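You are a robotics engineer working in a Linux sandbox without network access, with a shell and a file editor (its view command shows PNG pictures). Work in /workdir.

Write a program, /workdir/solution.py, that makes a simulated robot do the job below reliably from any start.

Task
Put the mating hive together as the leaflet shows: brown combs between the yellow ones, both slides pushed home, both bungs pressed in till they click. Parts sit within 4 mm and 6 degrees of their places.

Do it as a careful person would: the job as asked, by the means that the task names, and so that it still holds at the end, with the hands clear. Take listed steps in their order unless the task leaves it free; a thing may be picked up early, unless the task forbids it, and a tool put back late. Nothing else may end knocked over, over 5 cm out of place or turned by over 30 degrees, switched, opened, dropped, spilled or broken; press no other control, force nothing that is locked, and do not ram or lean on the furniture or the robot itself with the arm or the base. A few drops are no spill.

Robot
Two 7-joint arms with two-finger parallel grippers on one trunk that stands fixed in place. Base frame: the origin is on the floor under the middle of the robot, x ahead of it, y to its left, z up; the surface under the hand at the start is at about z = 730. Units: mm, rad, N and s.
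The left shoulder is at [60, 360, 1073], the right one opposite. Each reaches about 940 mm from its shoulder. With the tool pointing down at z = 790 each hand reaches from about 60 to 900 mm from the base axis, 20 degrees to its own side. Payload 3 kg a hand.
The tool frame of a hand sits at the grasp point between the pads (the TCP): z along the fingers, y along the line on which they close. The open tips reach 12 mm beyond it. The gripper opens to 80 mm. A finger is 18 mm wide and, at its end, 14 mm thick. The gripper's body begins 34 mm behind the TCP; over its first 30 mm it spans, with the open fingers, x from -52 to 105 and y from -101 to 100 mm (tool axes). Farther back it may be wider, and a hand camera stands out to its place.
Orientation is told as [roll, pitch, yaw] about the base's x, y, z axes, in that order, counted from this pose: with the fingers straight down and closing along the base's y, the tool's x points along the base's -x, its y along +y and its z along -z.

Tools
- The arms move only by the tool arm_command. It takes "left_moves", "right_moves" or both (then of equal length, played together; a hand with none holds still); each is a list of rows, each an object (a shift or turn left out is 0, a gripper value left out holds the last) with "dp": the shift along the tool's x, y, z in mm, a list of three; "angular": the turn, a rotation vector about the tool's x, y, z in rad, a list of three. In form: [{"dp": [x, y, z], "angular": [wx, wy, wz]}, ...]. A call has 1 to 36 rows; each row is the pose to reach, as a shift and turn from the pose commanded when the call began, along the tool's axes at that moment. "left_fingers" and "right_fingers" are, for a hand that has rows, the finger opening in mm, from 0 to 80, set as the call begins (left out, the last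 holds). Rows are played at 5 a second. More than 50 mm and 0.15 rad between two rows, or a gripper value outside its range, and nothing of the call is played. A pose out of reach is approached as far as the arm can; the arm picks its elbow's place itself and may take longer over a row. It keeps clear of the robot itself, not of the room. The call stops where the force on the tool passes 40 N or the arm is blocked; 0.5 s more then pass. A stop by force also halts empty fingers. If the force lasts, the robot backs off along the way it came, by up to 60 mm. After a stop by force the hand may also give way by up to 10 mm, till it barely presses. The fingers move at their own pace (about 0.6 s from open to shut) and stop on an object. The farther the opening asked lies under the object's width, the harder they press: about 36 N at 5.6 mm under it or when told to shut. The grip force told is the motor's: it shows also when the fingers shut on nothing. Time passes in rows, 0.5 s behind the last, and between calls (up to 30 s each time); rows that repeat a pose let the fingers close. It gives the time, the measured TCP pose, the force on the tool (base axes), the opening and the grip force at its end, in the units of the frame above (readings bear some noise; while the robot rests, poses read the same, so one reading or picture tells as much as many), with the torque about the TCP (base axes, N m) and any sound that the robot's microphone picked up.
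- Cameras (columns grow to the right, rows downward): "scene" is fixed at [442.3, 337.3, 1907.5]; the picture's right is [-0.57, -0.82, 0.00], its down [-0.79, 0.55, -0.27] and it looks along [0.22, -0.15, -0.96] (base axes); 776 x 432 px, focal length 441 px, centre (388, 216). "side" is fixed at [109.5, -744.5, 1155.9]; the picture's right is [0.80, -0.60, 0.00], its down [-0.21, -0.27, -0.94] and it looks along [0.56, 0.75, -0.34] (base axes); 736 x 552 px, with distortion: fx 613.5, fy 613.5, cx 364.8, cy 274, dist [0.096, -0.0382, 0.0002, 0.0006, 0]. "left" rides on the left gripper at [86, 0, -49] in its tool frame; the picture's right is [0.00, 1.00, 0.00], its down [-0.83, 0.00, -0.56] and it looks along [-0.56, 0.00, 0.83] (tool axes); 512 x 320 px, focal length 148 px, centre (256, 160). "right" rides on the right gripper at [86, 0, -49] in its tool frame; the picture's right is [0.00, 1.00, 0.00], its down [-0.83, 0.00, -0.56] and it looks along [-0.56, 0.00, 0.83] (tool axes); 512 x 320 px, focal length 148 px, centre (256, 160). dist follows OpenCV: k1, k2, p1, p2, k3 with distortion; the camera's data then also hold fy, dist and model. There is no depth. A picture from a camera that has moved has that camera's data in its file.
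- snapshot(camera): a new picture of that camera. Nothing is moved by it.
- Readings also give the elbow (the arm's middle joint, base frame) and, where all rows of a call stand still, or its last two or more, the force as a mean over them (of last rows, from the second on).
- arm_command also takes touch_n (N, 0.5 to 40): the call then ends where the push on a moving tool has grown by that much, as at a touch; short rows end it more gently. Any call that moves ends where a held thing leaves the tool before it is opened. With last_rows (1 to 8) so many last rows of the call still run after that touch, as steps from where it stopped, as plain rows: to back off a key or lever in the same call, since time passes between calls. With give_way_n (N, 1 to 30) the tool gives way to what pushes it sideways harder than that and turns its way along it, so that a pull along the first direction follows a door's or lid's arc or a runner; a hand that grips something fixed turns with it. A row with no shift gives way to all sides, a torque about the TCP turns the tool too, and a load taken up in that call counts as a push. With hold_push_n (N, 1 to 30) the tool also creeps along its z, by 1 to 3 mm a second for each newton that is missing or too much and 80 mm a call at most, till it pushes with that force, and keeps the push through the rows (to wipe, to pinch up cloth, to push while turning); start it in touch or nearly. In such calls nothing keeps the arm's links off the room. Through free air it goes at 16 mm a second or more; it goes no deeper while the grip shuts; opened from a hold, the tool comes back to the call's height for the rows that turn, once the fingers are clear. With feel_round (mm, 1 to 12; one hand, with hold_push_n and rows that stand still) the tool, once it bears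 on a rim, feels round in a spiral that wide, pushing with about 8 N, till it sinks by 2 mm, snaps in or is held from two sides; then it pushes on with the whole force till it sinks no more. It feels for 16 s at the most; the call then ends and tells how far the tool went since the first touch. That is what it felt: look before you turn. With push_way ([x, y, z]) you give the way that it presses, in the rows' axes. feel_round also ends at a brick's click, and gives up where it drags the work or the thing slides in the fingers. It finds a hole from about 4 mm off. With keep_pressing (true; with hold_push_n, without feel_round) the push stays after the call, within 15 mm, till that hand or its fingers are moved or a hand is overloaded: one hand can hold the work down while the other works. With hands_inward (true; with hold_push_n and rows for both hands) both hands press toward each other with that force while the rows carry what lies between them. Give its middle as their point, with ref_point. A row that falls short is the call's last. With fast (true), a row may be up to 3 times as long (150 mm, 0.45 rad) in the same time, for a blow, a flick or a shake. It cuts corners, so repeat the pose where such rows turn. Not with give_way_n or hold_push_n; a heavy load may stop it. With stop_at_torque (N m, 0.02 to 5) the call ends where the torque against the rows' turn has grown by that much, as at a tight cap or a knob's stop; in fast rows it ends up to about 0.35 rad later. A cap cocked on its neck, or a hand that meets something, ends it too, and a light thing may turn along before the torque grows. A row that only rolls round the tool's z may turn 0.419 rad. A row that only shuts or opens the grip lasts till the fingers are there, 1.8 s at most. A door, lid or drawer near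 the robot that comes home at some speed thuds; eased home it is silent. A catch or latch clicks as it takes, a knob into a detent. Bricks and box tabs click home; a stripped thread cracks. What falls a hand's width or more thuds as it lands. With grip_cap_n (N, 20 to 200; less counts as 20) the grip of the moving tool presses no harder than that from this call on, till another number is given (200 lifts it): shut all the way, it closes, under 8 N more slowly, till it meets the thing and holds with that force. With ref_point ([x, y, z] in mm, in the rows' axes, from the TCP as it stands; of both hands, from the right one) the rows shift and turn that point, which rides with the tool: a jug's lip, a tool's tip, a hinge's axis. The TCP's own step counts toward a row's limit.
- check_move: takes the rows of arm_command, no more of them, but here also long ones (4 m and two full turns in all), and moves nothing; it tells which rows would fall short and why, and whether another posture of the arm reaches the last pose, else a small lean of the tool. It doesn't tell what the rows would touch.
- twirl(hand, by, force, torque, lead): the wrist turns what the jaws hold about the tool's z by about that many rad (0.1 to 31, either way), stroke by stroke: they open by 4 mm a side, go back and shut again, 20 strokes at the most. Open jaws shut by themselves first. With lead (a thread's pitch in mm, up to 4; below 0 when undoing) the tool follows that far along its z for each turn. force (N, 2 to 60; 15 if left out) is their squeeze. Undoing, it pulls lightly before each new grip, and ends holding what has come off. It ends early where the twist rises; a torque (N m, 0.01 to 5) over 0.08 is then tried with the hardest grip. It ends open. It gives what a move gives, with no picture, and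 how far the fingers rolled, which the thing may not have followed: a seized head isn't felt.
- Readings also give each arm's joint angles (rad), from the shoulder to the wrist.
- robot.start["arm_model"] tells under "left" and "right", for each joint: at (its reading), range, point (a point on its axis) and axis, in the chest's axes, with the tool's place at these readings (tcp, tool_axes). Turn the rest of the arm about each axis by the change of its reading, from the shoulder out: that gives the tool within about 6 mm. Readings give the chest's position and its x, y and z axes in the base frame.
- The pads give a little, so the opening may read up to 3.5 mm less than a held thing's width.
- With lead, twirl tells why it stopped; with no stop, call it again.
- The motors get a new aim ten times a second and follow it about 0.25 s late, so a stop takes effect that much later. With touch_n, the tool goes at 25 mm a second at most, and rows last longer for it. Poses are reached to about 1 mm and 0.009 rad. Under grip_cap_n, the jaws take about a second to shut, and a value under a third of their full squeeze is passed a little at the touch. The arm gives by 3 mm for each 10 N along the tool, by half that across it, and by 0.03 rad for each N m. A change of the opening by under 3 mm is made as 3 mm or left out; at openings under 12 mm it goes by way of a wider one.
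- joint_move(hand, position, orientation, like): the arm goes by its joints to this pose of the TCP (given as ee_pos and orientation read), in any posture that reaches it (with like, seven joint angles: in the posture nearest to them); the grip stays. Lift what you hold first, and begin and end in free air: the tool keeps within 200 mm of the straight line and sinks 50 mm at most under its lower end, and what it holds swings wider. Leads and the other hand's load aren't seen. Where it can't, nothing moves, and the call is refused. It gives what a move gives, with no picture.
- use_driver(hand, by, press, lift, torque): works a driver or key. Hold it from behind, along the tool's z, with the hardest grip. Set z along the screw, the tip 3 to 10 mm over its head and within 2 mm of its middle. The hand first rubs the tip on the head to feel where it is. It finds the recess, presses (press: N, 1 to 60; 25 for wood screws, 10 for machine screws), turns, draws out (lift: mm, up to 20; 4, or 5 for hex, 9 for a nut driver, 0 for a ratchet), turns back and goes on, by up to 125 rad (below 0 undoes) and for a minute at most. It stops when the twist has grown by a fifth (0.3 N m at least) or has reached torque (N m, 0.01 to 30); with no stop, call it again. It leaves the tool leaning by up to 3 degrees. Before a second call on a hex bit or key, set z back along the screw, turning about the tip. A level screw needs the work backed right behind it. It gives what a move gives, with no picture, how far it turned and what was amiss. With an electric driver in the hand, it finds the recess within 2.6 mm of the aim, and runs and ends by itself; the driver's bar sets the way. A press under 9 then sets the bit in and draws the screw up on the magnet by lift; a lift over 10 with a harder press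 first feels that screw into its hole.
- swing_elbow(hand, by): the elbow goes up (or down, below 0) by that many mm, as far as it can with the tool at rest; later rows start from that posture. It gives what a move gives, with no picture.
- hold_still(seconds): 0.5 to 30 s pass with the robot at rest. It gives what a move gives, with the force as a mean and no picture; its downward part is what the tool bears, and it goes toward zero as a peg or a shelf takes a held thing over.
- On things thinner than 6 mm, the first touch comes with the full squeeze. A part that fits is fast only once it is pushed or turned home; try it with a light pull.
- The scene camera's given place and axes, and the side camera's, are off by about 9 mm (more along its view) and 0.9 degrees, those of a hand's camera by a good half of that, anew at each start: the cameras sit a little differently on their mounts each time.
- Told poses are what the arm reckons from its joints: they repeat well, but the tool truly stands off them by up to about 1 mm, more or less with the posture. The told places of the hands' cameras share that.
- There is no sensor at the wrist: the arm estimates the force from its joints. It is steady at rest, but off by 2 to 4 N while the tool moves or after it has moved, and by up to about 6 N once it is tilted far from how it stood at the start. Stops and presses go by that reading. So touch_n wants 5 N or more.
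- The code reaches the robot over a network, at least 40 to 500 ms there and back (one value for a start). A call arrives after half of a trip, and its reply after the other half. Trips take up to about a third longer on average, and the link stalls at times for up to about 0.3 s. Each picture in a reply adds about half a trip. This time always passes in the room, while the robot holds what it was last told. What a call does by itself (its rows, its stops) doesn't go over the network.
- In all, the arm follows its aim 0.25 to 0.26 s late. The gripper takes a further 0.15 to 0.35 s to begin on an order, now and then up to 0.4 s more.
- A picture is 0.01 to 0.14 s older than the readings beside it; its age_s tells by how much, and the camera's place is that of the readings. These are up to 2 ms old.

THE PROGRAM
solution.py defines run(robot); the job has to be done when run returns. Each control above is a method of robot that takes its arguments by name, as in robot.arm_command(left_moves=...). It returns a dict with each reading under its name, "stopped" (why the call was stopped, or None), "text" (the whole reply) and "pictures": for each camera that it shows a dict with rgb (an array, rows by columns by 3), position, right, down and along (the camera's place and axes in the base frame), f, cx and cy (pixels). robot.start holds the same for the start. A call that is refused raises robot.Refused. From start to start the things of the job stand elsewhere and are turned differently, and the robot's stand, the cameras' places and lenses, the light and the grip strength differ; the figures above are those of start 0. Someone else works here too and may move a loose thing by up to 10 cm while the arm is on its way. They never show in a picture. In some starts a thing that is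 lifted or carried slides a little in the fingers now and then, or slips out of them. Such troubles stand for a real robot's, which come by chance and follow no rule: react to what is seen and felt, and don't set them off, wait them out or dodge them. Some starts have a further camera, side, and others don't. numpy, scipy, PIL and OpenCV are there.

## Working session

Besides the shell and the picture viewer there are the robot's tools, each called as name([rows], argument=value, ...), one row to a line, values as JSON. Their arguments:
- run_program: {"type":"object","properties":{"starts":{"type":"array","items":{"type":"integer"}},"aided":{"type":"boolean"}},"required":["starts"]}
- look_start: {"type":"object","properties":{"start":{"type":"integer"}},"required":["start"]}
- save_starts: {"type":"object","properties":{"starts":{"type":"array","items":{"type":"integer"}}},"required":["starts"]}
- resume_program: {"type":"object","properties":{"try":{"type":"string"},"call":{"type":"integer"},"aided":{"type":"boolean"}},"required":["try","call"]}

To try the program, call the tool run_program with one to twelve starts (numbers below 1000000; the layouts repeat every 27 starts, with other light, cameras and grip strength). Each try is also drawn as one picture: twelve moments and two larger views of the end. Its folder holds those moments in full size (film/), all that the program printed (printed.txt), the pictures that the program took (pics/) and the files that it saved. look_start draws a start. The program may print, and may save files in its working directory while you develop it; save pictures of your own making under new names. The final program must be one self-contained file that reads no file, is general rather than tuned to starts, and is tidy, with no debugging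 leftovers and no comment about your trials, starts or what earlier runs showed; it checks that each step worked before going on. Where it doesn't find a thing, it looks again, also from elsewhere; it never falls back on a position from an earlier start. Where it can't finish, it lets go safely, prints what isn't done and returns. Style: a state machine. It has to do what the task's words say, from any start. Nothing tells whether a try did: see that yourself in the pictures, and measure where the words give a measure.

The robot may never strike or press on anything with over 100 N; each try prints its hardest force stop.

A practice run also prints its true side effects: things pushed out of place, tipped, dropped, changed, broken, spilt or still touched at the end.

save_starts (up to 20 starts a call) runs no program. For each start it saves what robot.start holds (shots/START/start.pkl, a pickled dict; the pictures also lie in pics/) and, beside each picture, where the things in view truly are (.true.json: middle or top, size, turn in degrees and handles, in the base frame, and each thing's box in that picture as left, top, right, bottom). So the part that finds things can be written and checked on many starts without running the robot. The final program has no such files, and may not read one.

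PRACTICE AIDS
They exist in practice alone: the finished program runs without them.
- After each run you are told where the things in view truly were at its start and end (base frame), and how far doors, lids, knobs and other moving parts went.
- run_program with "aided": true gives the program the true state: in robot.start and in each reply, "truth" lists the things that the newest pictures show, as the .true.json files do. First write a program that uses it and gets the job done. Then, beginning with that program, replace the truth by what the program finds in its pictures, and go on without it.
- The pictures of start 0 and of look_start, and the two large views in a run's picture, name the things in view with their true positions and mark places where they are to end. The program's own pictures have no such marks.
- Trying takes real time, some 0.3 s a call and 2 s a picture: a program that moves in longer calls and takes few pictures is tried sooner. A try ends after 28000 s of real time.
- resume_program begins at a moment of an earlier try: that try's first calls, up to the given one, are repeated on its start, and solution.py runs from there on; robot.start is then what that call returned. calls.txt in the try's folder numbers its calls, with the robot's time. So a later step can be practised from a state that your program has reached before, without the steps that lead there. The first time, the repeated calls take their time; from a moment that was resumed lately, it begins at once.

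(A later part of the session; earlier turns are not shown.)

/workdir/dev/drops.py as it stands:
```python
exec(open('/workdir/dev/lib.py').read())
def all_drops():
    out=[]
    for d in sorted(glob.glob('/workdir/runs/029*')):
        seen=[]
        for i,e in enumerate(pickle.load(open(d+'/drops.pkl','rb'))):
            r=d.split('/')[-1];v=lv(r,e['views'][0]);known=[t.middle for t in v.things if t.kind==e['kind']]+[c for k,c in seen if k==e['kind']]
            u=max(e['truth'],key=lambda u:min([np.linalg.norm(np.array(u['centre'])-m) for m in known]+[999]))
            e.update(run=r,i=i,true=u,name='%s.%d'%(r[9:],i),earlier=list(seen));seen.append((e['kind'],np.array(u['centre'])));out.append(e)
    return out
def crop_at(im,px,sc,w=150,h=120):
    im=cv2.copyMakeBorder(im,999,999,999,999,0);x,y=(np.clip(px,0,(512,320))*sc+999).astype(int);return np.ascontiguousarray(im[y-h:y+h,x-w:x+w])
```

```bash
cd /workdir && grep -v "miss \|see v.* \(body\|crown\) \|^[A-Z]* \[bung" runs/059_start313/log.txt | grep -v "^     #.*op[0-9.]* *$" | cut -c1-180 | head -70; cat /tmp/flat.txt
```

```text
CHOOSE [floor slide] #348 0s cpu1
SCRIPT lay (696.1 -401.2 730.0 y-0.1 l0.0)
   MOVE None
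SCRIPT flip (696.1 -401.2 730.0 y-0.1 l0.0)
   MOVE None
SCRIPT drag (696.1 -401.2 730.0 y-0.1 l0.0)
   PULL [ 696. -401.  752.] [-21. -56.   0.] tilt 0
   see v[351, 352] bung m0.53 w0.48 n27 g1.3 d[ 0.2  0.  -0. ] 0.0deg err[-0.7 -0.2  0.2] yaw0/-124 tilt0
     #354 643s r 23r {'touch_n': 7} [699.2, -394.1, 764.4] F[-0.4, 1.4, -0.3] op0.0 ['stopped in row 14 (right hand): TOUCH'] 
   see v[357, 358] bung m0.61 w0.53 n24 g1.2 d[ 4.3 -0.1  0. ] 0.3deg err[ 0.8 -1.2  0.2] yaw0/-127 tilt0
SCRIPT free (682.8 -454.2 730.0 y-0.5 l0.0)
   FREE (590.0 -360.0 730.0 y-0.5 l0.0)
   see v[361, 362] bung m0.71 w0.54 n18 g1.3 d[-1.4  1.7 -0. ] 0.0deg err[-0.6  0.5  0.2] yaw0/-127 tilt0
   see v[364] bung m0.69 w0.51 n20 g0.9 d[-0.2  0.1 -0. ] 0.0deg err[-0.8  0.6  0.2] yaw0/-127 tilt0
   see v[369, 370] bung(held) m0.69 w0.53 n19 g0.6 d[-0.   0.2  0. ] 1.5deg err[-0.9  0.9  0.2] yaw0/-127 tilt0
   see v[375, 376] bung m0.71 w0.56 n24 g1.2 d[ 0.1 -0.1 -0. ] 0.0deg err[-0.9  0.9  0.2] yaw0/-127 tilt0
   plan bung right (590.1 -360.1 730.0 y-0.5 l0.0) -> (737.5 -91.1 855.6 y26.0 l0.2) grip [ 0.  0. 25.]  tilt 15
   see v[378, 379] bung m0.64 w0.56 n32 g1.2 d[ 1.2 -2.6 -0. ] 0.1deg err[ 0.3 -1.7  0.2] yaw0/-127 tilt0
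   see v[381] bung m0.63 w0.50 n31 g0.9 d[-0.1  0.   0. ] 0.0deg err[ 0.2 -1.7  0.2] yaw0/-127 tilt0
   see v[386, 387] bung(held) m0.75 w0.56 n30 g0.8 d[-1.   0.4  0.6] 0.1deg err[ 0.4 -0.9 -1.3] yaw26/-100 tilt0
   see v[390, 391] bung(held) m0.68 w0.55 n29 g0.8 d[-0. -0.  0.] 0.0deg err[ 0.5 -0.2 -1.5] yaw26/-100 tilt0
   see v[393, 394] bung(held) m0.70 w0.55 n29 g0.8 d[-0. -0. -0.] 0.0deg err[ 0.4 -0.3 -1.6] yaw26/-100 tilt0
   see v[396, 397] bung(held) m0.67 w0.53 n18 g0.8 d[-0.  0.  0.] 0.0deg err[ 0.6 -0.3 -1.3] yaw26/-100 tilt0
     #398 719s r 9r {'touch_n': 7} [740.3, -91.9, 885.3] F[-0.6, 0.4, -0.1] op31.7 ['stopped in row 7 (right hand): TOUCH'] 
   see v[402, 403] bung m0.67 w0.54 n37 g1.2 d[1.1 0.2 0.3] 0.1deg err[-0.7  0.6 -0.8] yaw26/-100 tilt0
     #406 740s r 11r  [739.5, -90.0, 889.3] F[-8.7, -2.0, 29.7] op0.0 ['heard: snap'] 
   see v[408, 409] bung m0.68 w0.54 n35 g1.1 d[0.1 0.9 0.2] 0.1deg err[-1.1  0.5 -0. ] yaw26/-100 tilt0
   see v[411, 412] floor m0.71 w0.61 n164 g1.7 d[ 0.3 -0.3  0.5] 1.2deg err[-0.5 -0.3  0.9] yaw-94/-94 tilt0
PLAN [crown board] #412 746s cpu11
   plan crown right (743.9 -11.3 855.6 y-93.9 l0.7) -> (741.0 -10.5 855.0 y-94.4 l0.0) grip [ 0.  0. 24.]  tilt 0
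APPROACH [crown board] #412 746s cpu11
GRIP [crown board] #415 751s cpu11
CARRY [crown board] #419 758s cpu11
INSERT [crown board] #421 762s cpu11
   see v[422, 423] crown(held) m0.65 w0.57 n179 g0.6 d[ 0.   0.4 -0.3] 0.5deg err[-1.6 -1.4 -0.2] yaw-94/85 tilt0
   see v[426, 427] crown(held) m0.68 w0.58 n177 g0.6 d[0. 0. 0.] 0.0deg err[-1.5 -1.5  0.3] yaw-94/85 tilt1
   see v[429, 430] crown(held) m0.68 w0.58 n178 g0.6 d[0. 0. 0.] 0.0deg err[-1.  -1.4  0.7] yaw-94/85 tilt1
RELEASE [crown board] #431 770s cpu12
CHECK [crown board] #433 774s cpu12
CHOOSE [crown board] #435 774s cpu12
PLAN [roof] #435 774s cpu12
0 120 feeder [ 551. -220.] 269s pullr(-16,199) | B(730,-90,-80) | feLc-20 l90 | feL l0 | DONE
1 121 feeder [ 755. -337.] 181s pullr(-21,54) | pullr(-198,11) | feRc20 l90 | feR l0 | DONE
```

```bash
cd /workdir && cp -r src src_bak_11 && ./mk2 "dict(calls=1500, sb=12, clock=3200)" && cat src/*.py | awk 'length>130'
```

```text
(no output)
```

run_program(starts=[318,319,320,321,322,323,324,325,326,327,328,329], aided=true)

```text
start 318: the program ran to its end; ended at 885 s after 463 calls; force stops 0; side effects: none; picture: runs/060_start318/film.png
truly, at the start (base frame, mm): hive body middle [863.0, 23.0, 792.0], turned -88.0 degrees; floor slide middle [632.0, 38.0, 740.0], turned -90.0 degrees; entrance slide middle [673.0, -158.0, 743.0], turned 113.0 degrees; queen grid middle [661.0, -265.0, 788.0], turned -98.0 degrees; syrup feeder middle [671.0, -510.0, 779.0], turned 81.0 degrees; foundation frame middle [631.0, 226.0, 794.0], turned -88.0 degrees; comb frame middle [628.0, 346.0, 794.0], turned -88.0 degrees; comb frame middle [630.0, 266.0, 794.0], turned -88.0 degrees; comb frame middle [633.0, 186.0, 794.0], turned -88.0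 degrees; foundation frame middle [629.0, 306.0, 794.0], turned -88.0 degrees; crown board middle [799.0, 355.0, 743.0], turned -92.0 degrees; hive roof middle [924.0, -347.0, 775.0], turned 127.0 degrees; cork bung middle [685.0, -353.0, 741.0], turned 178.0 degrees; cork bung middle [670.0, -432.0, 741.0], turned 22.0 degrees; frame rack middle [630.0, 266.0, 783.0], turned -88.0 degrees; slotted block middle [664.0, -239.0, 743.0], turned -98.0 degrees
truly, at the end (base frame, mm): hive body middle [731.0, -13.0, 792.0], turned -90.0 degrees; floor slide middle [708.0, -32.0, 748.0], turned -90.0 degrees; entrance slide middle [732.0, 119.0, 785.0], turned -90.0 degrees; queen grid middle [731.0, -92.0, 800.0], turned -90.0 degrees; syrup feeder middle [731.0, -129.0, 797.0], turned 90.0 degrees; foundation frame middle [730.0, 71.0, 805.0], turned -90.0 degrees; comb frame middle [730.0, 2.0, 805.0], turned -90.0 degrees; comb frame middle [732.0, 36.0, 805.0], turned -90.0 degrees; comb frame middle [730.0, -34.0, 805.0], turned -90.0 degrees; foundation frame middle [731.0, -68.0, 805.0], turned 90.0 degrees; crown board middle [731.0, -31.0, 868.0], turned -90.0 degrees; hive roof middle [731.0, -31.0, 886.0], turned 90.0 degrees; cork bung middle [731.0, 49.0, 866.0], turned -122.0 degrees; cork bung middle [730.0, -111.0, 867.0], turned 51.0 degrees; frame rack middle [630.0, 267.0, 783.0], turned -88.0 degrees; slotted block middle [664.0, -239.0, 743.0], turned -98.0 degrees

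start 319: the program ran to its end; ended at 801 s after 436 calls; force stops 0; side effects: none; picture: runs/060_start319/film.png
truly, at the start (base frame, mm): hive body middle [828.0, 25.0, 792.0], turned -86.0 degrees; floor slide middle [627.0, 56.0, 740.0], turned -81.0 degrees; entrance slide middle [672.0, -151.0, 735.0], turned -89.0 degrees; queen grid middle [655.0, -266.0, 788.0], turned -102.0 degrees; syrup feeder middle [613.0, -502.0, 779.0], turned 115.0 degrees; foundation frame middle [600.0, 283.0, 794.0], turned -94.0 degrees; comb frame middle [608.0, 403.0, 794.0], turned -94.0 degrees; comb frame middle [603.0, 323.0, 794.0], turned -94.0 degrees; comb frame middle [597.0, 243.0, 794.0], turned -94.0 degrees; foundation frame middle [606.0, 363.0, 794.0], turned -94.0 degrees; crown board middle [817.0, 373.0, 743.0], turned -66.0 degrees; hive roof middle [899.0, -330.0, 775.0], turned -116.0 degrees; cork bung middle [565.0, -365.0, 741.0], turned -137.0 degrees; cork bung middle [632.0, -362.0, 741.0], turned -23.0 degrees; frame rack middle [603.0, 323.0, 783.0], turned -94.0 degrees; slotted block middle [660.0, -240.0, 743.0], turned -102.0 degrees
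truly, at the end (base frame, mm): hive body middle [731.0, 5.0, 792.0], turned -90.0 degrees; floor slide middle [709.0, -12.0, 748.0], turned -90.0 degrees; entrance slide middle [732.0, 138.0, 785.0], turned -90.0 degrees; queen grid middle [731.0, -74.0, 800.0], turned -90.0 degrees; syrup feeder middle [731.0, -111.0, 797.0], turned 90.0 degrees; foundation frame middle [730.0, 90.0, 805.0], turned -90.0 degrees; comb frame middle [731.0, 20.0, 805.0], turned -90.0 degrees; comb frame middle [731.0, 55.0, 805.0], turned -90.0 degrees; comb frame middle [732.0, -15.0, 805.0], turned -90.0 degrees; foundation frame middle [731.0, -50.0, 805.0], turned 90.0 degrees; crown board middle [731.0, -13.0, 868.0], turned -91.0 degrees; hive roof middle [730.0, -13.0, 886.0], turned -90.0 degrees; cork bung middle [730.0, -92.0, 867.0], turned -138.0 degrees; cork bung middle [731.0, 67.0, 866.0], turned 37.0 degrees; frame rack middle [603.0, 323.0, 783.0], turned -94.0 degrees; slotted block middle [660.0, -239.0, 743.0], turned -102.0 degrees

start 320: the program ran to its end; ended at 825 s after 463 calls; force stops 0; side effects: none; picture: runs/060_start320/film.png
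truly, at the start (base frame, mm): hive body middle [826.0, 109.0, 792.0], turned -89.0 degrees; floor slide middle [616.0, 59.0, 740.0], turned -90.0 degrees; entrance slide middle [599.0, -81.0, 743.0], turned 24.0 degrees; queen grid middle [723.0, -183.0, 788.0], turned -124.0 degrees; syrup feeder middle [638.0, -292.0, 779.0], turned -93.0 degrees; foundation frame middle [644.0, 336.0, 794.0], turned -73.0 degrees; comb frame middle [610.0, 451.0, 794.0], turned -73.0 degrees; comb frame middle [633.0, 375.0, 794.0], turned -73.0 degrees; comb frame middle [655.0, 298.0, 794.0], turned -73.0 degrees; foundation frame middle [621.0, 413.0, 794.0], turned -73.0 degrees; crown board middle [830.0, 432.0, 743.0], turned 87.0 degrees; hive roof middle [956.0, -289.0, 775.0], turned 81.0 degrees; cork bung middle [610.0, -361.0, 741.0], turned 177.0 degrees; cork bung middle [772.0, -370.0, 741.0], turned 5.0 degrees; frame rack middle [633.0, 375.0, 783.0], turned -73.0 degrees; slotted block middle [738.0, -161.0, 743.0], turned -124.0 degrees
truly, at the end (base frame, mm): hive body middle [732.0, 88.0, 792.0], turned -90.0 degrees; floor slide middle [710.0, 70.0, 748.0], turned -90.0 degrees; entrance slide middle [731.0, 220.0, 785.0], turned -90.0 degrees; queen grid middle [733.0, 9.0, 800.0], turned -90.0 degrees; syrup feeder middle [732.0, -27.0, 797.0], turned -90.0 degrees; foundation frame middle [730.0, 173.0, 805.0], turned -90.0 degrees; comb frame middle [732.0, 102.0, 805.0], turned -90.0 degrees; comb frame middle [730.0, 137.0, 805.0], turned -89.0 degrees; comb frame middle [733.0, 67.0, 805.0], turned -90.0 degrees; foundation frame middle [733.0, 33.0, 805.0], turned -90.0 degrees; crown board middle [731.0, 70.0, 868.0], turned 90.0 degrees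; hive roof middle [731.0, 69.0, 886.0], turned 91.0 degrees; cork bung middle [731.0, 150.0, 866.0], turned -92.0 degrees; cork bung middle [732.0, -10.0, 867.0], turned 35.0 degrees; frame rack middle [633.0, 375.0, 783.0], turned -73.0 degrees

start 321: the program ran to its end; ended at 770 s after 425 calls; force stops 0; side effects: none; picture: runs/060_start321/film.png
truly, at the start (base frame, mm): hive body middle [850.0, 46.0, 792.0], turned -93.0 degrees; floor slide middle [649.0, -21.0, 740.0], turned -103.0 degrees; entrance slide middle [672.0, -205.0, 772.0], turned -73.0 degrees; queen grid middle [690.0, -266.0, 788.0], turned -73.0 degrees; syrup feeder middle [728.0, -492.0, 779.0], turned 55.0 degrees; foundation frame middle [597.0, 234.0, 794.0], turned -90.0 degrees; comb frame middle [598.0, 354.0, 794.0], turned -90.0 degrees; comb frame middle [597.0, 274.0, 794.0], turned -90.0 degrees; comb frame middle [597.0, 194.0, 794.0], turned -90.0 degrees; foundation frame middle [598.0, 314.0, 794.0], turned -90.0 degrees; crown board middle [827.0, 362.0, 743.0], turned -89.0 degrees; hive roof middle [928.0, -286.0, 775.0], turned -178.0 degrees; cork bung middle [615.0, -420.0, 741.0], turned -20.0 degrees; cork bung middle [712.0, -341.0, 741.0], turned -31.0 degrees; frame rack middle [597.0, 274.0, 783.0], turned -90.0 degrees; slotted block middle [682.0, -241.0, 743.0], turned -73.0 degrees
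truly, at the end (base frame, mm): hive body middle [731.0, -2.0, 792.0], turned -90.0 degrees; floor slide middle [709.0, -20.0, 748.0], turned -90.0 degrees; entrance slide middle [732.0, 130.0, 785.0], turned -90.0 degrees; queen grid middle [731.0, -81.0, 800.0], turned -90.0 degrees; syrup feeder middle [730.0, -118.0, 797.0], turned 90.0 degrees; foundation frame middle [730.0, 83.0, 805.0], turned -90.0 degrees; comb frame middle [730.0, 13.0, 805.0], turned -90.0 degrees; comb frame middle [730.0, 48.0, 805.0], turned -90.0 degrees; comb frame middle [730.0, -22.0, 805.0], turned -90.0 degrees; foundation frame middle [730.0, -57.0, 805.0], turned 89.0 degrees; crown board middle [731.0, -21.0, 868.0], turned -90.0 degrees; hive roof middle [730.0, -21.0, 886.0], turned -90.0 degrees; cork bung middle [731.0, -101.0, 867.0], turned 9.0 degrees; cork bung middle [730.0, 59.0, 866.0], turned -30.0 degrees; frame rack middle [597.0, 274.0, 783.0], turned -90.0 degrees; slotted block middle [682.0, -241.0, 743.0], turned -73.0 degrees

start 322: the program ran to its end; ended at 750 s after 399 calls; force stops 0; side effects: none; picture: runs/060_start322/film.png
truly, at the start (base frame, mm): hive body middle [845.0, 23.0, 792.0], turned -82.0 degrees; floor slide middle [607.0, 35.0, 740.0], turned -89.0 degrees; entrance slide middle [648.0, -186.0, 772.0], turned -82.0 degrees; queen grid middle [657.0, -249.0, 788.0], turned -82.0 degrees; syrup feeder middle [603.0, -329.0, 779.0], turned -78.0 degrees; foundation frame middle [615.0, 300.0, 794.0], turned -108.0 degrees; comb frame middle [653.0, 414.0, 794.0], turned -108.0 degrees; comb frame middle [628.0, 338.0, 794.0], turned -108.0 degrees; comb frame middle [603.0, 262.0, 794.0], turned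 -108.0 degrees; foundation frame middle [640.0, 376.0, 794.0], turned -108.0 degrees; crown board middle [844.0, 435.0, 743.0], turned -97.0 degrees; hive roof middle [936.0, -387.0, 775.0], turned -157.0 degrees; cork bung middle [621.0, -461.0, 741.0], turned 3.0 degrees; cork bung middle [701.0, -429.0, 741.0], turned -66.0 degrees; slotted block middle [653.0, -223.0, 743.0], turned -82.0 degrees; frame rack middle [628.0, 338.0, 783.0], turned -108.0 degrees
truly, at the end (base frame, mm): hive body middle [731.0, 7.0, 792.0], turned -90.0 degrees; floor slide middle [710.0, -12.0, 748.0], turned -90.0 degrees; entrance slide middle [731.0, 139.0, 785.0], turned -90.0 degrees; queen grid middle [731.0, -71.0, 800.0], turned -90.0 degrees; syrup feeder middle [731.0, -109.0, 797.0], turned -90.0 degrees; foundation frame middle [731.0, 92.0, 805.0], turned -90.0 degrees; comb frame middle [731.0, 21.0, 805.0], turned -90.0 degrees; comb frame middle [732.0, 57.0, 805.0], turned -90.0 degrees; comb frame middle [731.0, -14.0, 805.0], turned -90.0 degrees; foundation frame middle [732.0, -48.0, 805.0], turned 90.0 degrees; crown board middle [732.0, -11.0, 868.0], turned -90.0 degrees; hive roof middle [732.0, -11.0, 886.0], turned -90.0 degrees; cork bung middle [732.0, -91.0, 866.0], turned 32.0 degrees; frame rack middle [628.0, 338.0, 783.0], turned -108.0 degrees; slotted block middle [652.0, -219.0, 743.0], turned -78.0 degrees

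start 323: the program ran to its end; ended at 885 s after 448 calls; force stops 0; side effects: none; picture: runs/060_start323/film.png
truly, at the start (base frame, mm): hive body middle [879.0, -15.0, 792.0], turned -101.0 degrees; floor slide middle [678.0, -37.0, 740.0], turned -93.0 degrees; entrance slide middle [678.0, -194.0, 772.0], turned -86.0 degrees; queen grid middle [682.0, -258.0, 788.0], turned -86.0 degrees; syrup feeder middle [652.0, -362.0, 779.0], turned -78.0 degrees; foundation frame middle [648.0, 157.0, 794.0], turned -92.0 degrees; comb frame middle [652.0, 277.0, 794.0], turned -92.0 degrees; comb frame middle [649.0, 197.0, 794.0], turned -92.0 degrees; comb frame middle [647.0, 117.0, 794.0], turned -92.0 degrees; foundation frame middle [651.0, 237.0, 794.0], turned -92.0 degrees; crown board middle [847.0, 332.0, 743.0], turned -104.0 degrees; hive roof middle [965.0, -400.0, 775.0], turned 157.0 degrees; cork bung middle [749.0, -380.0, 741.0], turned -23.0 degrees; cork bung middle [727.0, -464.0, 741.0], turned -137.0 degrees; frame rack middle [649.0, 197.0, 783.0], turned -92.0 degrees; slotted block middle [680.0, -231.0, 743.0], turned -86.0 degrees
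truly, at the end (base frame, mm): hive body middle [793.0, -14.0, 792.0], turned -100.0 degrees; floor slide middle [767.0, -29.0, 748.0], turned -100.0 degrees; entrance slide middle [815.0, 117.0, 785.0], turned -100.0 degrees; queen grid middle [780.0, -92.0, 800.0], turned -100.0 degrees; syrup feeder middle [774.0, -128.0, 797.0], turned -100.0 degrees; foundation frame middle [808.0, 70.0, 805.0], turned -99.0 degrees; comb frame middle [794.0, 1.0, 805.0], turned -100.0 degrees; comb frame middle [801.0, 35.0, 805.0], turned -100.0 degrees; comb frame middle [790.0, -34.0, 805.0], turned -100.0 degrees; foundation frame middle [784.0, -69.0, 805.0], turned 81.0 degrees; crown board middle [788.0, -32.0, 868.0], turned -100.0 degrees; hive roof middle [790.0, -32.0, 886.0], turned -100.0 degrees; cork bung middle [801.0, 47.0, 866.0], turned -3.0 degrees; frame rack middle [649.0, 197.0, 783.0], turned -92.0 degrees; slotted block middle [680.0, -231.0, 743.0], turned -86.0 degrees

start 324: the program ran to its end; ended at 885 s after 402 calls; force stops 0; side effects: none; picture: runs/060_start324/film.png
truly, at the start (base frame, mm): hive body middle [847.0, 42.0, 792.0], turned -81.0 degrees; floor slide middle [630.0, 35.0, 740.0], turned -88.0 degrees; entrance slide middle [623.0, -138.0, 772.0], turned -76.0 degrees; queen grid middle [639.0, -200.0, 788.0], turned -76.0 degrees; syrup feeder middle [630.0, -287.0, 779.0], turned -91.0 degrees; foundation frame middle [607.0, 262.0, 794.0], turned -87.0 degrees; comb frame middle [601.0, 382.0, 794.0], turned -87.0 degrees; comb frame middle [605.0, 302.0, 794.0], turned -87.0 degrees; comb frame middle [609.0, 222.0, 794.0], turned -87.0 degrees; foundation frame middle [603.0, 342.0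, 794.0], turned -87.0 degrees; crown board middle [795.0, 406.0, 743.0], turned -99.0 degrees; hive roof middle [893.0, -335.0, 775.0], turned -13.0 degrees; cork bung middle [594.0, -383.0, 741.0], turned -19.0 degrees; cork bung middle [652.0, -360.0, 741.0], turned -16.0 degrees; frame rack middle [605.0, 302.0, 783.0], turned -87.0 degrees; slotted block middle [632.0, -174.0, 743.0], turned -76.0 degrees
truly, at the end (base frame, mm): hive body middle [758.0, 27.0, 792.0], turned -80.0 degrees; floor slide middle [740.0, 5.0, 748.0], turned -80.0 degrees; entrance slide middle [735.0, 157.0, 785.0], turned -80.0 degrees; queen grid middle [772.0, -50.0, 800.0], turned -80.0 degrees; syrup feeder middle [778.0, -87.0, 797.0], turned -79.0 degrees; foundation frame middle [743.0, 110.0, 805.0], turned -80.0 degrees; comb frame middle [755.0, 41.0, 805.0], turned -80.0 degrees; comb frame middle [748.0, 76.0, 805.0], turned -80.0 degrees; comb frame middle [762.0, 7.0, 805.0], turned 100.0 degrees; foundation frame middle [769.0, -27.0, 805.0], turned 101.0 degrees; crown board middle [761.0, 8.0, 868.0], turned -80.0 degrees; hive roof middle [761.0, 8.0, 886.0], turned 100.0 degrees; cork bung middle [776.0, -70.0, 867.0], turned -39.0 degrees; frame rack middle [605.0, 302.0, 783.0], turned -87.0 degrees; slotted block middle [632.0, -174.0, 743.0], turned -75.0 degrees

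start 325: the program ran to its end; ended at 786 s after 354 calls; force stops 0; side effects: none; picture: runs/060_start325/film.png
truly, at the start (base frame, mm): hive body middle [897.0, -13.0, 792.0], turned -164.0 degrees; floor slide middle [629.0, 70.0, 740.0], turned -86.0 degrees; entrance slide middle [624.0, -95.0, 772.0], turned -79.0 degrees; queen grid middle [636.0, -158.0, 788.0], turned -79.0 degrees; syrup feeder middle [651.0, -257.0, 779.0], turned -102.0 degrees; foundation frame middle [616.0, 279.0, 794.0], turned -108.0 degrees; comb frame middle [653.0, 393.0, 794.0], turned -108.0 degrees; comb frame middle [629.0, 317.0, 794.0], turned -108.0 degrees; comb frame middle [604.0, 241.0, 794.0], turned -108.0 degrees; foundation frame middle [641.0, 355.0, 794.0], turned -108.0 degrees; crown board middle [835.0, 433.0, 743.0], turned -92.0 degrees; hive roof middle [840.0, -311.0, 775.0], turned 102.0 degrees; cork bung middle [608.0, -336.0, 741.0], turned -30.0 degrees; cork bung middle [677.0, -400.0, 741.0], turned -118.0 degrees; frame rack middle [629.0, 317.0, 783.0], turned -108.0 degrees; slotted block middle [631.0, -132.0, 743.0], turned -79.0 degrees
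truly, at the end (base frame, mm): hive body middle [767.0, 26.0, 792.0], turned -80.0 degrees; floor slide middle [749.0, 5.0, 748.0], turned -80.0 degrees; entrance slide middle [744.0, 156.0, 785.0], turned -80.0 degrees; queen grid middle [780.0, -52.0, 800.0], turned -80.0 degrees; syrup feeder middle [788.0, -88.0, 797.0], turned -80.0 degrees; foundation frame middle [778.0, -28.0, 805.0], turned 100.0 degrees; comb frame middle [764.0, 41.0, 805.0], turned -80.0 degrees; comb frame middle [758.0, 75.0, 805.0], turned -80.0 degrees; comb frame middle [771.0, 6.0, 805.0], turned 100.0 degrees; foundation frame middle [824.0, 294.0, 746.0], turned -92.0 degrees; crown board middle [835.0, 433.0, 743.0], turned -92.0 degrees; hive roof middle [840.0, -311.0, 775.0], turned 102.0 degrees; cork bung middle [608.0, -336.0, 741.0], turned -30.0 degrees; cork bung middle [677.0, -400.0, 741.0], turned -118.0 degrees; frame rack middle [629.0, 317.0, 783.0], turned -108.0 degrees; slotted block middle [631.0, -132.0, 743.0], turned -79.0 degrees

start 326: the program ran to its end; ended at 963 s after 467 calls; force stops 0; side effects: none; picture: runs/060_start326/film.png
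truly, at the start (base frame, mm): hive body middle [830.0, 67.0, 792.0], turned 83.0 degrees; floor slide middle [625.0, 61.0, 740.0], turned 90.0 degrees; entrance slide middle [644.0, -182.0, 772.0], turned -93.0 degrees; queen grid middle [641.0, -246.0, 788.0], turned -93.0 degrees; syrup feeder middle [617.0, -323.0, 779.0], turned -75.0 degrees; foundation frame middle [632.0, 296.0, 794.0], turned -92.0 degrees; comb frame middle [637.0, 416.0, 794.0], turned -92.0 degrees; comb frame middle [633.0, 336.0, 794.0], turned -92.0 degrees; comb frame middle [630.0, 256.0, 794.0], turned -92.0 degrees; foundation frame middle [635.0, 376.0, 794.0], turned -92.0 degrees; crown board middle [816.0, 449.0, 743.0], turned 84.0 degrees; hive roof middle [922.0, -360.0, 775.0], turned -155.0 degrees; cork bung middle [606.0, -467.0, 741.0], turned 104.0 degrees; cork bung middle [692.0, -422.0, 741.0], turned 18.0 degrees; slotted block middle [642.0, -219.0, 743.0], turned -93.0 degrees; frame rack middle [633.0, 336.0, 783.0], turned -92.0 degrees
truly, at the end (base frame, mm): hive body middle [731.0, 7.0, 792.0], turned -90.0 degrees; floor slide middle [710.0, -11.0, 748.0], turned -90.0 degrees; entrance slide middle [731.0, 139.0, 785.0], turned -90.0 degrees; queen grid middle [732.0, -72.0, 800.0], turned -90.0 degrees; syrup feeder middle [732.0, -108.0, 797.0], turned -90.0 degrees; foundation frame middle [731.0, 93.0, 805.0], turned -90.0 degrees; comb frame middle [730.0, 23.0, 805.0], turned -90.0 degrees; comb frame middle [730.0, 57.0, 805.0], turned -90.0 degrees; comb frame middle [732.0, -13.0, 805.0], turned -90.0 degrees; foundation frame middle [732.0, -48.0, 805.0], turned 91.0 degrees; crown board middle [731.0, -10.0, 868.0], turned 90.0 degrees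; hive roof middle [731.0, -12.0, 886.0], turned -90.0 degrees; cork bung middle [731.0, 70.0, 866.0], turned 48.0 degrees; frame rack middle [633.0, 336.0, 783.0], turned -92.0 degrees; slotted block middle [642.0, -219.0, 743.0], turned -93.0 degrees

start 327: the program ran to its end; ended at 945 s after 503 calls; force stops 1, the hardest at 40 N; side effects: none; picture: runs/060_start327/film.png
truly, at the start (base frame, mm): hive body middle [832.0, 29.0, 792.0], turned 86.0 degrees; floor slide middle [646.0, 17.0, 740.0], turned -84.0 degrees; entrance slide middle [623.0, -206.0, 751.0], turned 83.0 degrees; queen grid middle [597.0, -272.0, 788.0], turned -93.0 degrees; syrup feeder middle [669.0, -558.0, 779.0], turned -104.0 degrees; foundation frame middle [637.0, 258.0, 794.0], turned -89.0 degrees; comb frame middle [636.0, 378.0, 794.0], turned -89.0 degrees; comb frame middle [637.0, 298.0, 794.0], turned -89.0 degrees; comb frame middle [638.0, 218.0, 794.0], turned -89.0 degrees; foundation frame middle [636.0, 338.0, 794.0], turned -89.0 degrees; crown board middle [818.0, 366.0, 743.0], turned -91.0 degrees; hive roof middle [893.0, -363.0, 775.0], turned 115.0 degrees; cork bung middle [624.0, -335.0, 741.0], turned 63.0 degrees; cork bung middle [556.0, -365.0, 741.0], turned -7.0 degrees; slotted block middle [599.0, -245.0, 743.0], turned -93.0 degrees; frame rack middle [637.0, 298.0, 783.0], turned -89.0 degrees
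truly, at the end (base frame, mm): hive body middle [731.0, 6.0, 792.0], turned -90.0 degrees; floor slide middle [710.0, -12.0, 748.0], turned -90.0 degrees; entrance slide middle [732.0, 138.0, 785.0], turned -90.0 degrees; queen grid middle [732.0, -71.0, 800.0], turned -90.0 degrees; syrup feeder middle [732.0, -109.0, 797.0], turned -90.0 degrees; foundation frame middle [730.0, 91.0, 805.0], turned -90.0 degrees; comb frame middle [730.0, 21.0, 805.0], turned -90.0 degrees; comb frame middle [731.0, 56.0, 805.0], turned -90.0 degrees; comb frame middle [731.0, -13.0, 805.0], turned -90.0 degrees; foundation frame middle [732.0, -49.0, 805.0], turned 90.0 degrees; crown board middle [732.0, -13.0, 868.0], turned -90.0 degrees; hive roof middle [732.0, -12.0, 886.0], turned -90.0 degrees; cork bung middle [731.0, 67.0, 866.0], turned 124.0 degrees; cork bung middle [732.0, -93.0, 867.0], turned -7.0 degrees; frame rack middle [637.0, 298.0, 783.0], turned -89.0 degrees; slotted block middle [599.0, -245.0, 743.0], turned -93.0 degrees

start 328: the program ran to its end; ended at 784 s after 364 calls; force stops 0; side effects: none; picture: runs/060_start328/film.png
truly, at the start (base frame, mm): hive body middle [828.0, 88.0, 792.0], turned -98.0 degrees; floor slide middle [634.0, 66.0, 740.0], turned -87.0 degrees; entrance slide middle [631.0, -127.0, 772.0], turned -98.0 degrees; queen grid middle [622.0, -190.0, 788.0], turned -98.0 degrees; syrup feeder middle [671.0, -263.0, 779.0], turned -83.0 degrees; foundation frame middle [646.0, 346.0, 794.0], turned -92.0 degrees; comb frame middle [649.0, 466.0, 794.0], turned -92.0 degrees; comb frame middle [647.0, 386.0, 794.0], turned -92.0 degrees; comb frame middle [645.0, 306.0, 794.0], turned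 -92.0 degrees; foundation frame middle [648.0, 426.0, 794.0], turned -92.0 degrees; crown board middle [840.0, 470.0, 743.0], turned -94.0 degrees; hive roof middle [852.0, -343.0, 775.0], turned -93.0 degrees; cork bung middle [574.0, -318.0, 741.0], turned 35.0 degrees; cork bung middle [682.0, -337.0, 741.0], turned -8.0 degrees; slotted block middle [626.0, -164.0, 743.0], turned -98.0 degrees; frame rack middle [647.0, 386.0, 783.0], turned -92.0 degrees
truly, at the end (base frame, mm): hive body middle [733.0, 47.0, 792.0], turned -95.0 degrees; floor slide middle [709.0, 31.0, 748.0], turned -95.0 degrees; entrance slide middle [745.0, 179.0, 785.0], turned -95.0 degrees; queen grid middle [726.0, -30.0, 800.0], turned -95.0 degrees; syrup feeder middle [723.0, -67.0, 797.0], turned -95.0 degrees; foundation frame middle [609.0, 320.0, 784.0], turned -2.0 degrees; comb frame middle [733.0, 62.0, 805.0], turned -95.0 degrees; comb frame middle [736.0, 97.0, 805.0], turned -95.0 degrees; comb frame middle [730.0, 28.0, 805.0], turned -94.0 degrees; foundation frame middle [729.0, -8.0, 805.0], turned -95.0 degrees; crown board middle [840.0, 470.0, 743.0], turned -94.0 degrees; hive roof middle [852.0, -343.0, 775.0], turned -93.0 degrees; cork bung middle [574.0, -314.0, 741.0], turned 36.0 degrees; cork bung middle [682.0, -337.0, 741.0], turned -8.0 degrees; frame rack middle [647.0, 386.0, 783.0], turned -92.0 degrees; slotted block middle [625.0, -165.0, 743.0], turned -97.0 degrees

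start 329: the program ran to its end; ended at 1027 s after 433 calls; force stops 0; side effects: none; picture: runs/060_start329/film.png
truly, at the start (base frame, mm): hive body middle [924.0, -158.0, 792.0], turned 26.0 degrees; floor slide middle [637.0, -101.0, 740.0], turned -81.0 degrees; entrance slide middle [619.0, -269.0, 772.0], turned -105.0 degrees; queen grid middle [603.0, -331.0, 788.0], turned -105.0 degrees; syrup feeder middle [644.0, -429.0, 779.0], turned -88.0 degrees; foundation frame middle [627.0, 134.0, 794.0], turned -95.0 degrees; comb frame middle [636.0, 253.0, 794.0], turned -95.0 degrees; comb frame middle [630.0, 174.0, 794.0], turned -95.0 degrees; comb frame middle [624.0, 94.0, 794.0], turned -95.0 degrees; foundation frame middle [633.0, 213.0, 794.0], turned -95.0 degrees; crown board middle [799.0, 248.0, 743.0], turned -92.0 degrees; hive roof middle [865.0, -484.0, 775.0], turned -69.0 degrees; cork bung middle [593.0, -545.0, 741.0], turned -61.0 degrees; cork bung middle [667.0, -539.0, 741.0], turned 155.0 degrees; frame rack middle [630.0, 174.0, 783.0], turned -95.0 degrees; slotted block middle [609.0, -306.0, 743.0], turned -105.0 degrees
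truly, at the end (base frame, mm): hive body middle [751.0, -76.0, 792.0], turned -95.0 degrees; floor slide middle [728.0, -92.0, 748.0], turned -95.0 degrees; entrance slide middle [763.0, 55.0, 785.0], turned -95.0 degrees; queen grid middle [744.0, -154.0, 800.0], turned -95.0 degrees; syrup feeder middle [742.0, -191.0, 797.0], turned -95.0 degrees; foundation frame middle [759.0, 8.0, 805.0], turned -94.0 degrees; comb frame middle [751.0, -61.0, 805.0], turned -95.0 degrees; comb frame middle [754.0, -27.0, 805.0], turned -95.0 degrees; comb frame middle [749.0, -95.0, 805.0], turned -95.0 degrees; foundation frame middle [747.0, -132.0, 805.0], turned 85.0 degrees; crown board middle [749.0, -95.0, 868.0], turned -95.0 degrees; hive roof middle [749.0, -93.0, 886.0], turned -95.0 degrees; cork bung middle [742.0, -175.0, 866.0], turned -36.0 degrees; slotted block middle [609.0, -306.0, 743.0], turned -105.0 degrees; frame rack middle [630.0, 174.0, 783.0], turned -95.0 degrees
```

```bash
cd /workdir; pkill -f t_job.py; cat /tmp/flat.txt | tail -40; dev/sm 060; wc -l src/*.py
```

```text
0 120 feeder [ 551. -220.] 269s pullr(-16,199) | B(730,-90,-80) | feLc-20 l90 | feL l0 | DONE
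1 121 feeder [ 755. -337.] 181s pullr(-21,54) | pullr(-198,11) | feRc20 l90 | feR l0 | DONE
2 122 feeder [ 711. -463.] 744s buR l0 | pullr(-176,133) | feRc-28 l90 | feR l0 | DONE
3 123 feeder [ 759. -626.] 136s pullr(-224,25) | feRc20 l90 | feRc20 l0 | DONE
4 124 feeder [874. -54.] 91s NONE
5 125 feeder [ 602. -334.] 232s pullr(-67,-25) | feRc-20 l90 | feR l0 | DONE
6 126 feeder [ 552. -165.] 217s pullr(-17,-14) | feRc20 l0 | DONE
7 127 feeder [ 703. -316.] 186s pullr(-67,-89) | pullr(-99,-15) | feRc20 l90 | feR l0 | DONE
8 128 feeder [ 596. -447.] 122s pullr(-61,-33) | feRc20 l90 | feR l0 | DONE
9 129 feeder [ 774. -435.] 211s pullr(-39,-74) | pullr(-200,-30) | feRc20 l90 | feR l0 | DONE
10 138 feeder [ 684. -428.] 116s pullr(-148,-51) | feRc20 l90 | feR l0 | DONE
== 060_start318 FINISH#462 879s
== 060_start319 FINISH#435 796s
== 060_start320 FINISH#462 820s
   CARRY#289 crown board: the held thing left the tool
   fallen v[298, 300, 302, 304] crown (828.0 432.0 730.1 y-93.3 l0.0) m0.83 w0.79 p1.07 err[-1.  -1.   0.1] yaw-9
   found crown (828.0 432.0 730.1 y-93.3 l0.0) m0.83 w0.79 err[-1.  -1.   0.1] yaw-93/87 tilt0
== 060_start321 FINISH#424 765s
   CARRY#286 crown board: the held thing left the tool
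   fallen v[295, 297, 299, 301] crown (824.9 362.5 730.1 y-88.9 l0.0) m0.85 w0.81 p1.12 err[-1.1 -0.5  0.1] yaw-8
   found crown (824.9 362.5 730.1 y-88.9 l0.0) m0.85 w0.81 err[-1.1 -0.5  0.1] yaw-88/-89 tilt0
== 060_start322 FINISH#398 745s
== 060_start323 FINISH#447 880s
   CARRY#45 floor slide: the held thing left the tool
   fallen v[55, 57, 59, 61] floor (632.6 -33.9 730.0 y-93.3 l0.0) m0.82 w0.79 p1.81 err[ 0.9  0.3 -0.3] yaw-93/-9
   found floor (632.6 -33.9 730.0 y-93.3 l0.0) m0.82 w0.79 err[ 0.9  0.3 -0.3] yaw-93/-93 tilt0
== 060_start324 FINISH#401 878s
   GRIP#27 floor slide: the floor isn't where it was
   found floor (569.1 61.0 730.0 y-87.9 l0.0) m0.75 w0.69 err[ 1.4  1.8 -0.3] yaw-87/-88 tilt0
   CARRY#122 queen grid: the held thing left the tool
   fallen v[129, 131, 133, 135] grid (772.9 -49.7 747.0 y-79.6 l1.3) m0.62 w0.58 p0.56 err[ 1.5 -0.8 -1. ] yaw-79
   found grid (772.9 -49.7 747.0 y-79.6 l1.3) m0.62 w0.58 err[ 1.5 -0.8 -1. ] yaw-79/-80 tilt0
== 060_start325 FINISH#354 786s
   CARRY#58 floor slide: the held thing left the tool
   fallen v[68, 70, 72, 74] floor (571.6 67.9 730.0 y-83.6 l0.0) m0.82 w0.80 p1.84 err[ 0.7  0.2 -0.3] yaw-83/-84
   found floor (571.6 67.9 730.0 y-83.6 l0.0) m0.82 w0.80 err[ 0.7  0.2 -0.3] yaw-83/-84 tilt0
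   CARRY#175 feeder: the held thing left the tool
   fallen v[183, 185, 187, 189] feeder (656.6 -249.7 730.0 y-122.3 l0.0) m0.79 w0.76 p1.29 err[0.6 1.3 0.2] yaw-1
   found feeder (656.6 -249.7 730.0 y-122.3 l0.0) m0.79 w0.76 err[0.6 1.3 0.2] yaw-122/-122 tilt0
   CARRY#291 yellow frame by the grid: the held thing left the tool
   fallen v[298, 300, 302, 304] foundation (779.1 294.7 744.8 y-93.3 l89.5) m0.74 w0.64 p1.30 err[ 1.1  0.7 -0.8]
   found foundation (779.1 294.7 744.8 y-93.3 l89.5) m0.74 w0.64 err[ 1.1  0.7 -0.8] yaw-93/-92 tilt90
   PLAN#328 yellow frame by the entrance: no way to do it++
   Not done: yellow frame by the entrance
   Not done: crown board
   Not done: bung 1
   Not done: bung 2
   Not done: roof
== 060_start326 FINISH#466 957s
   APPROACH#73 floor slide: the floor isn't where it was
   found floor (582.0 77.8 730.0 y-87.9 l0.0) m0.78 w0.69 err[ 0.3  0.6 -0.3] yaw-87/-88 tilt0
== 060_start327 FINISH#502 939s
   CARRY#218 brown comb 2: the held thing left the tool
   fallen v[226, 228, 230, 232] comb (636.4 378.0 747.7 y-89.2 l0.3) m0.74 w0.70 p0.99 err[ 0.2  0.9 -0.3] yaw-89
   found comb (636.4 378.0 747.7 y-89.2 l0.3) m0.74 w0.70 err[ 0.2  0.9 -0.3] yaw-89/-89 tilt0
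   CARRY#308 yellow frame by the grid: the held thing left the tool
   fallen v[315, 317, 319, 321] foundation (636.2 338.9 747.9 y-88.4 l0.3) m0.72 w0.64 p0.82 err[-0.7  0.8 -0.1] 
   found foundation (636.2 338.9 747.9 y-88.4 l0.3) m0.72 w0.64 err[-0.7  0.8 -0.1] yaw-88/-89 tilt0
== 060_start328 FINISH#364 754s
   CARRY#233 yellow frame by the grid: the held thing left the tool
   fallen v[241, 243, 245, 247] foundation (717.1 12.6 856.1 y-94.9 l84.4) m0.73 w0.71 p1.75 err[-1.4  0.   0.7] 
   found foundation (717.1 12.6 856.1 y-94.9 l84.4) m0.73 w0.71 err[-1.4  0.   0.7] yaw-94/-95 tilt84
   CHECK#263 yellow frame by the grid: the foundation isn't where it was
   fallen v[271, 273, 275, 277] foundation (547.0 -396.4 737.4 y13.7 l89.4) m0.73 w0.63 p1.85 err[-0.4 -0.4 -0.1]
   found foundation (547.0 -396.4 737.4 y13.7 l89.4) m0.73 w0.63 err[-0.4 -0.4 -0.1] yaw13/165 tilt90
   CARRY#326 yellow frame by the entrance: the held thing left the tool
   fallen v[333, 335, 337, 339] foundation (611.0 319.8 737.0 y-1.4 l8.3) m0.63 w0.53 p0.92 err[-4.6  0.3 -1.4] y
   found foundation (611.0 319.8 737.0 y-1.4 l8.3) m0.63 w0.53 err[-4.6  0.3 -1.4] yaw-1/-2 tilt14
   PLAN#339 yellow frame by the entrance: no way to do it++
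   Not done: yellow frame by the entrance
   Not done: crown board
   Not done: bung 1
   Not done: bung 2
   Not done: roof
== 060_start329 FINISH#432 1020s
   211 src/a_geom.py
   100 src/b_model.py
   217 src/c_fit.py
   274 src/d_find.py
   164 src/d_hunt.py
   189 src/e_arm.py
   740 src/f_plan.py
   180 src/g_bench.py
   484 src/h_job.py
     4 src/z_run.py
  2563 total
```

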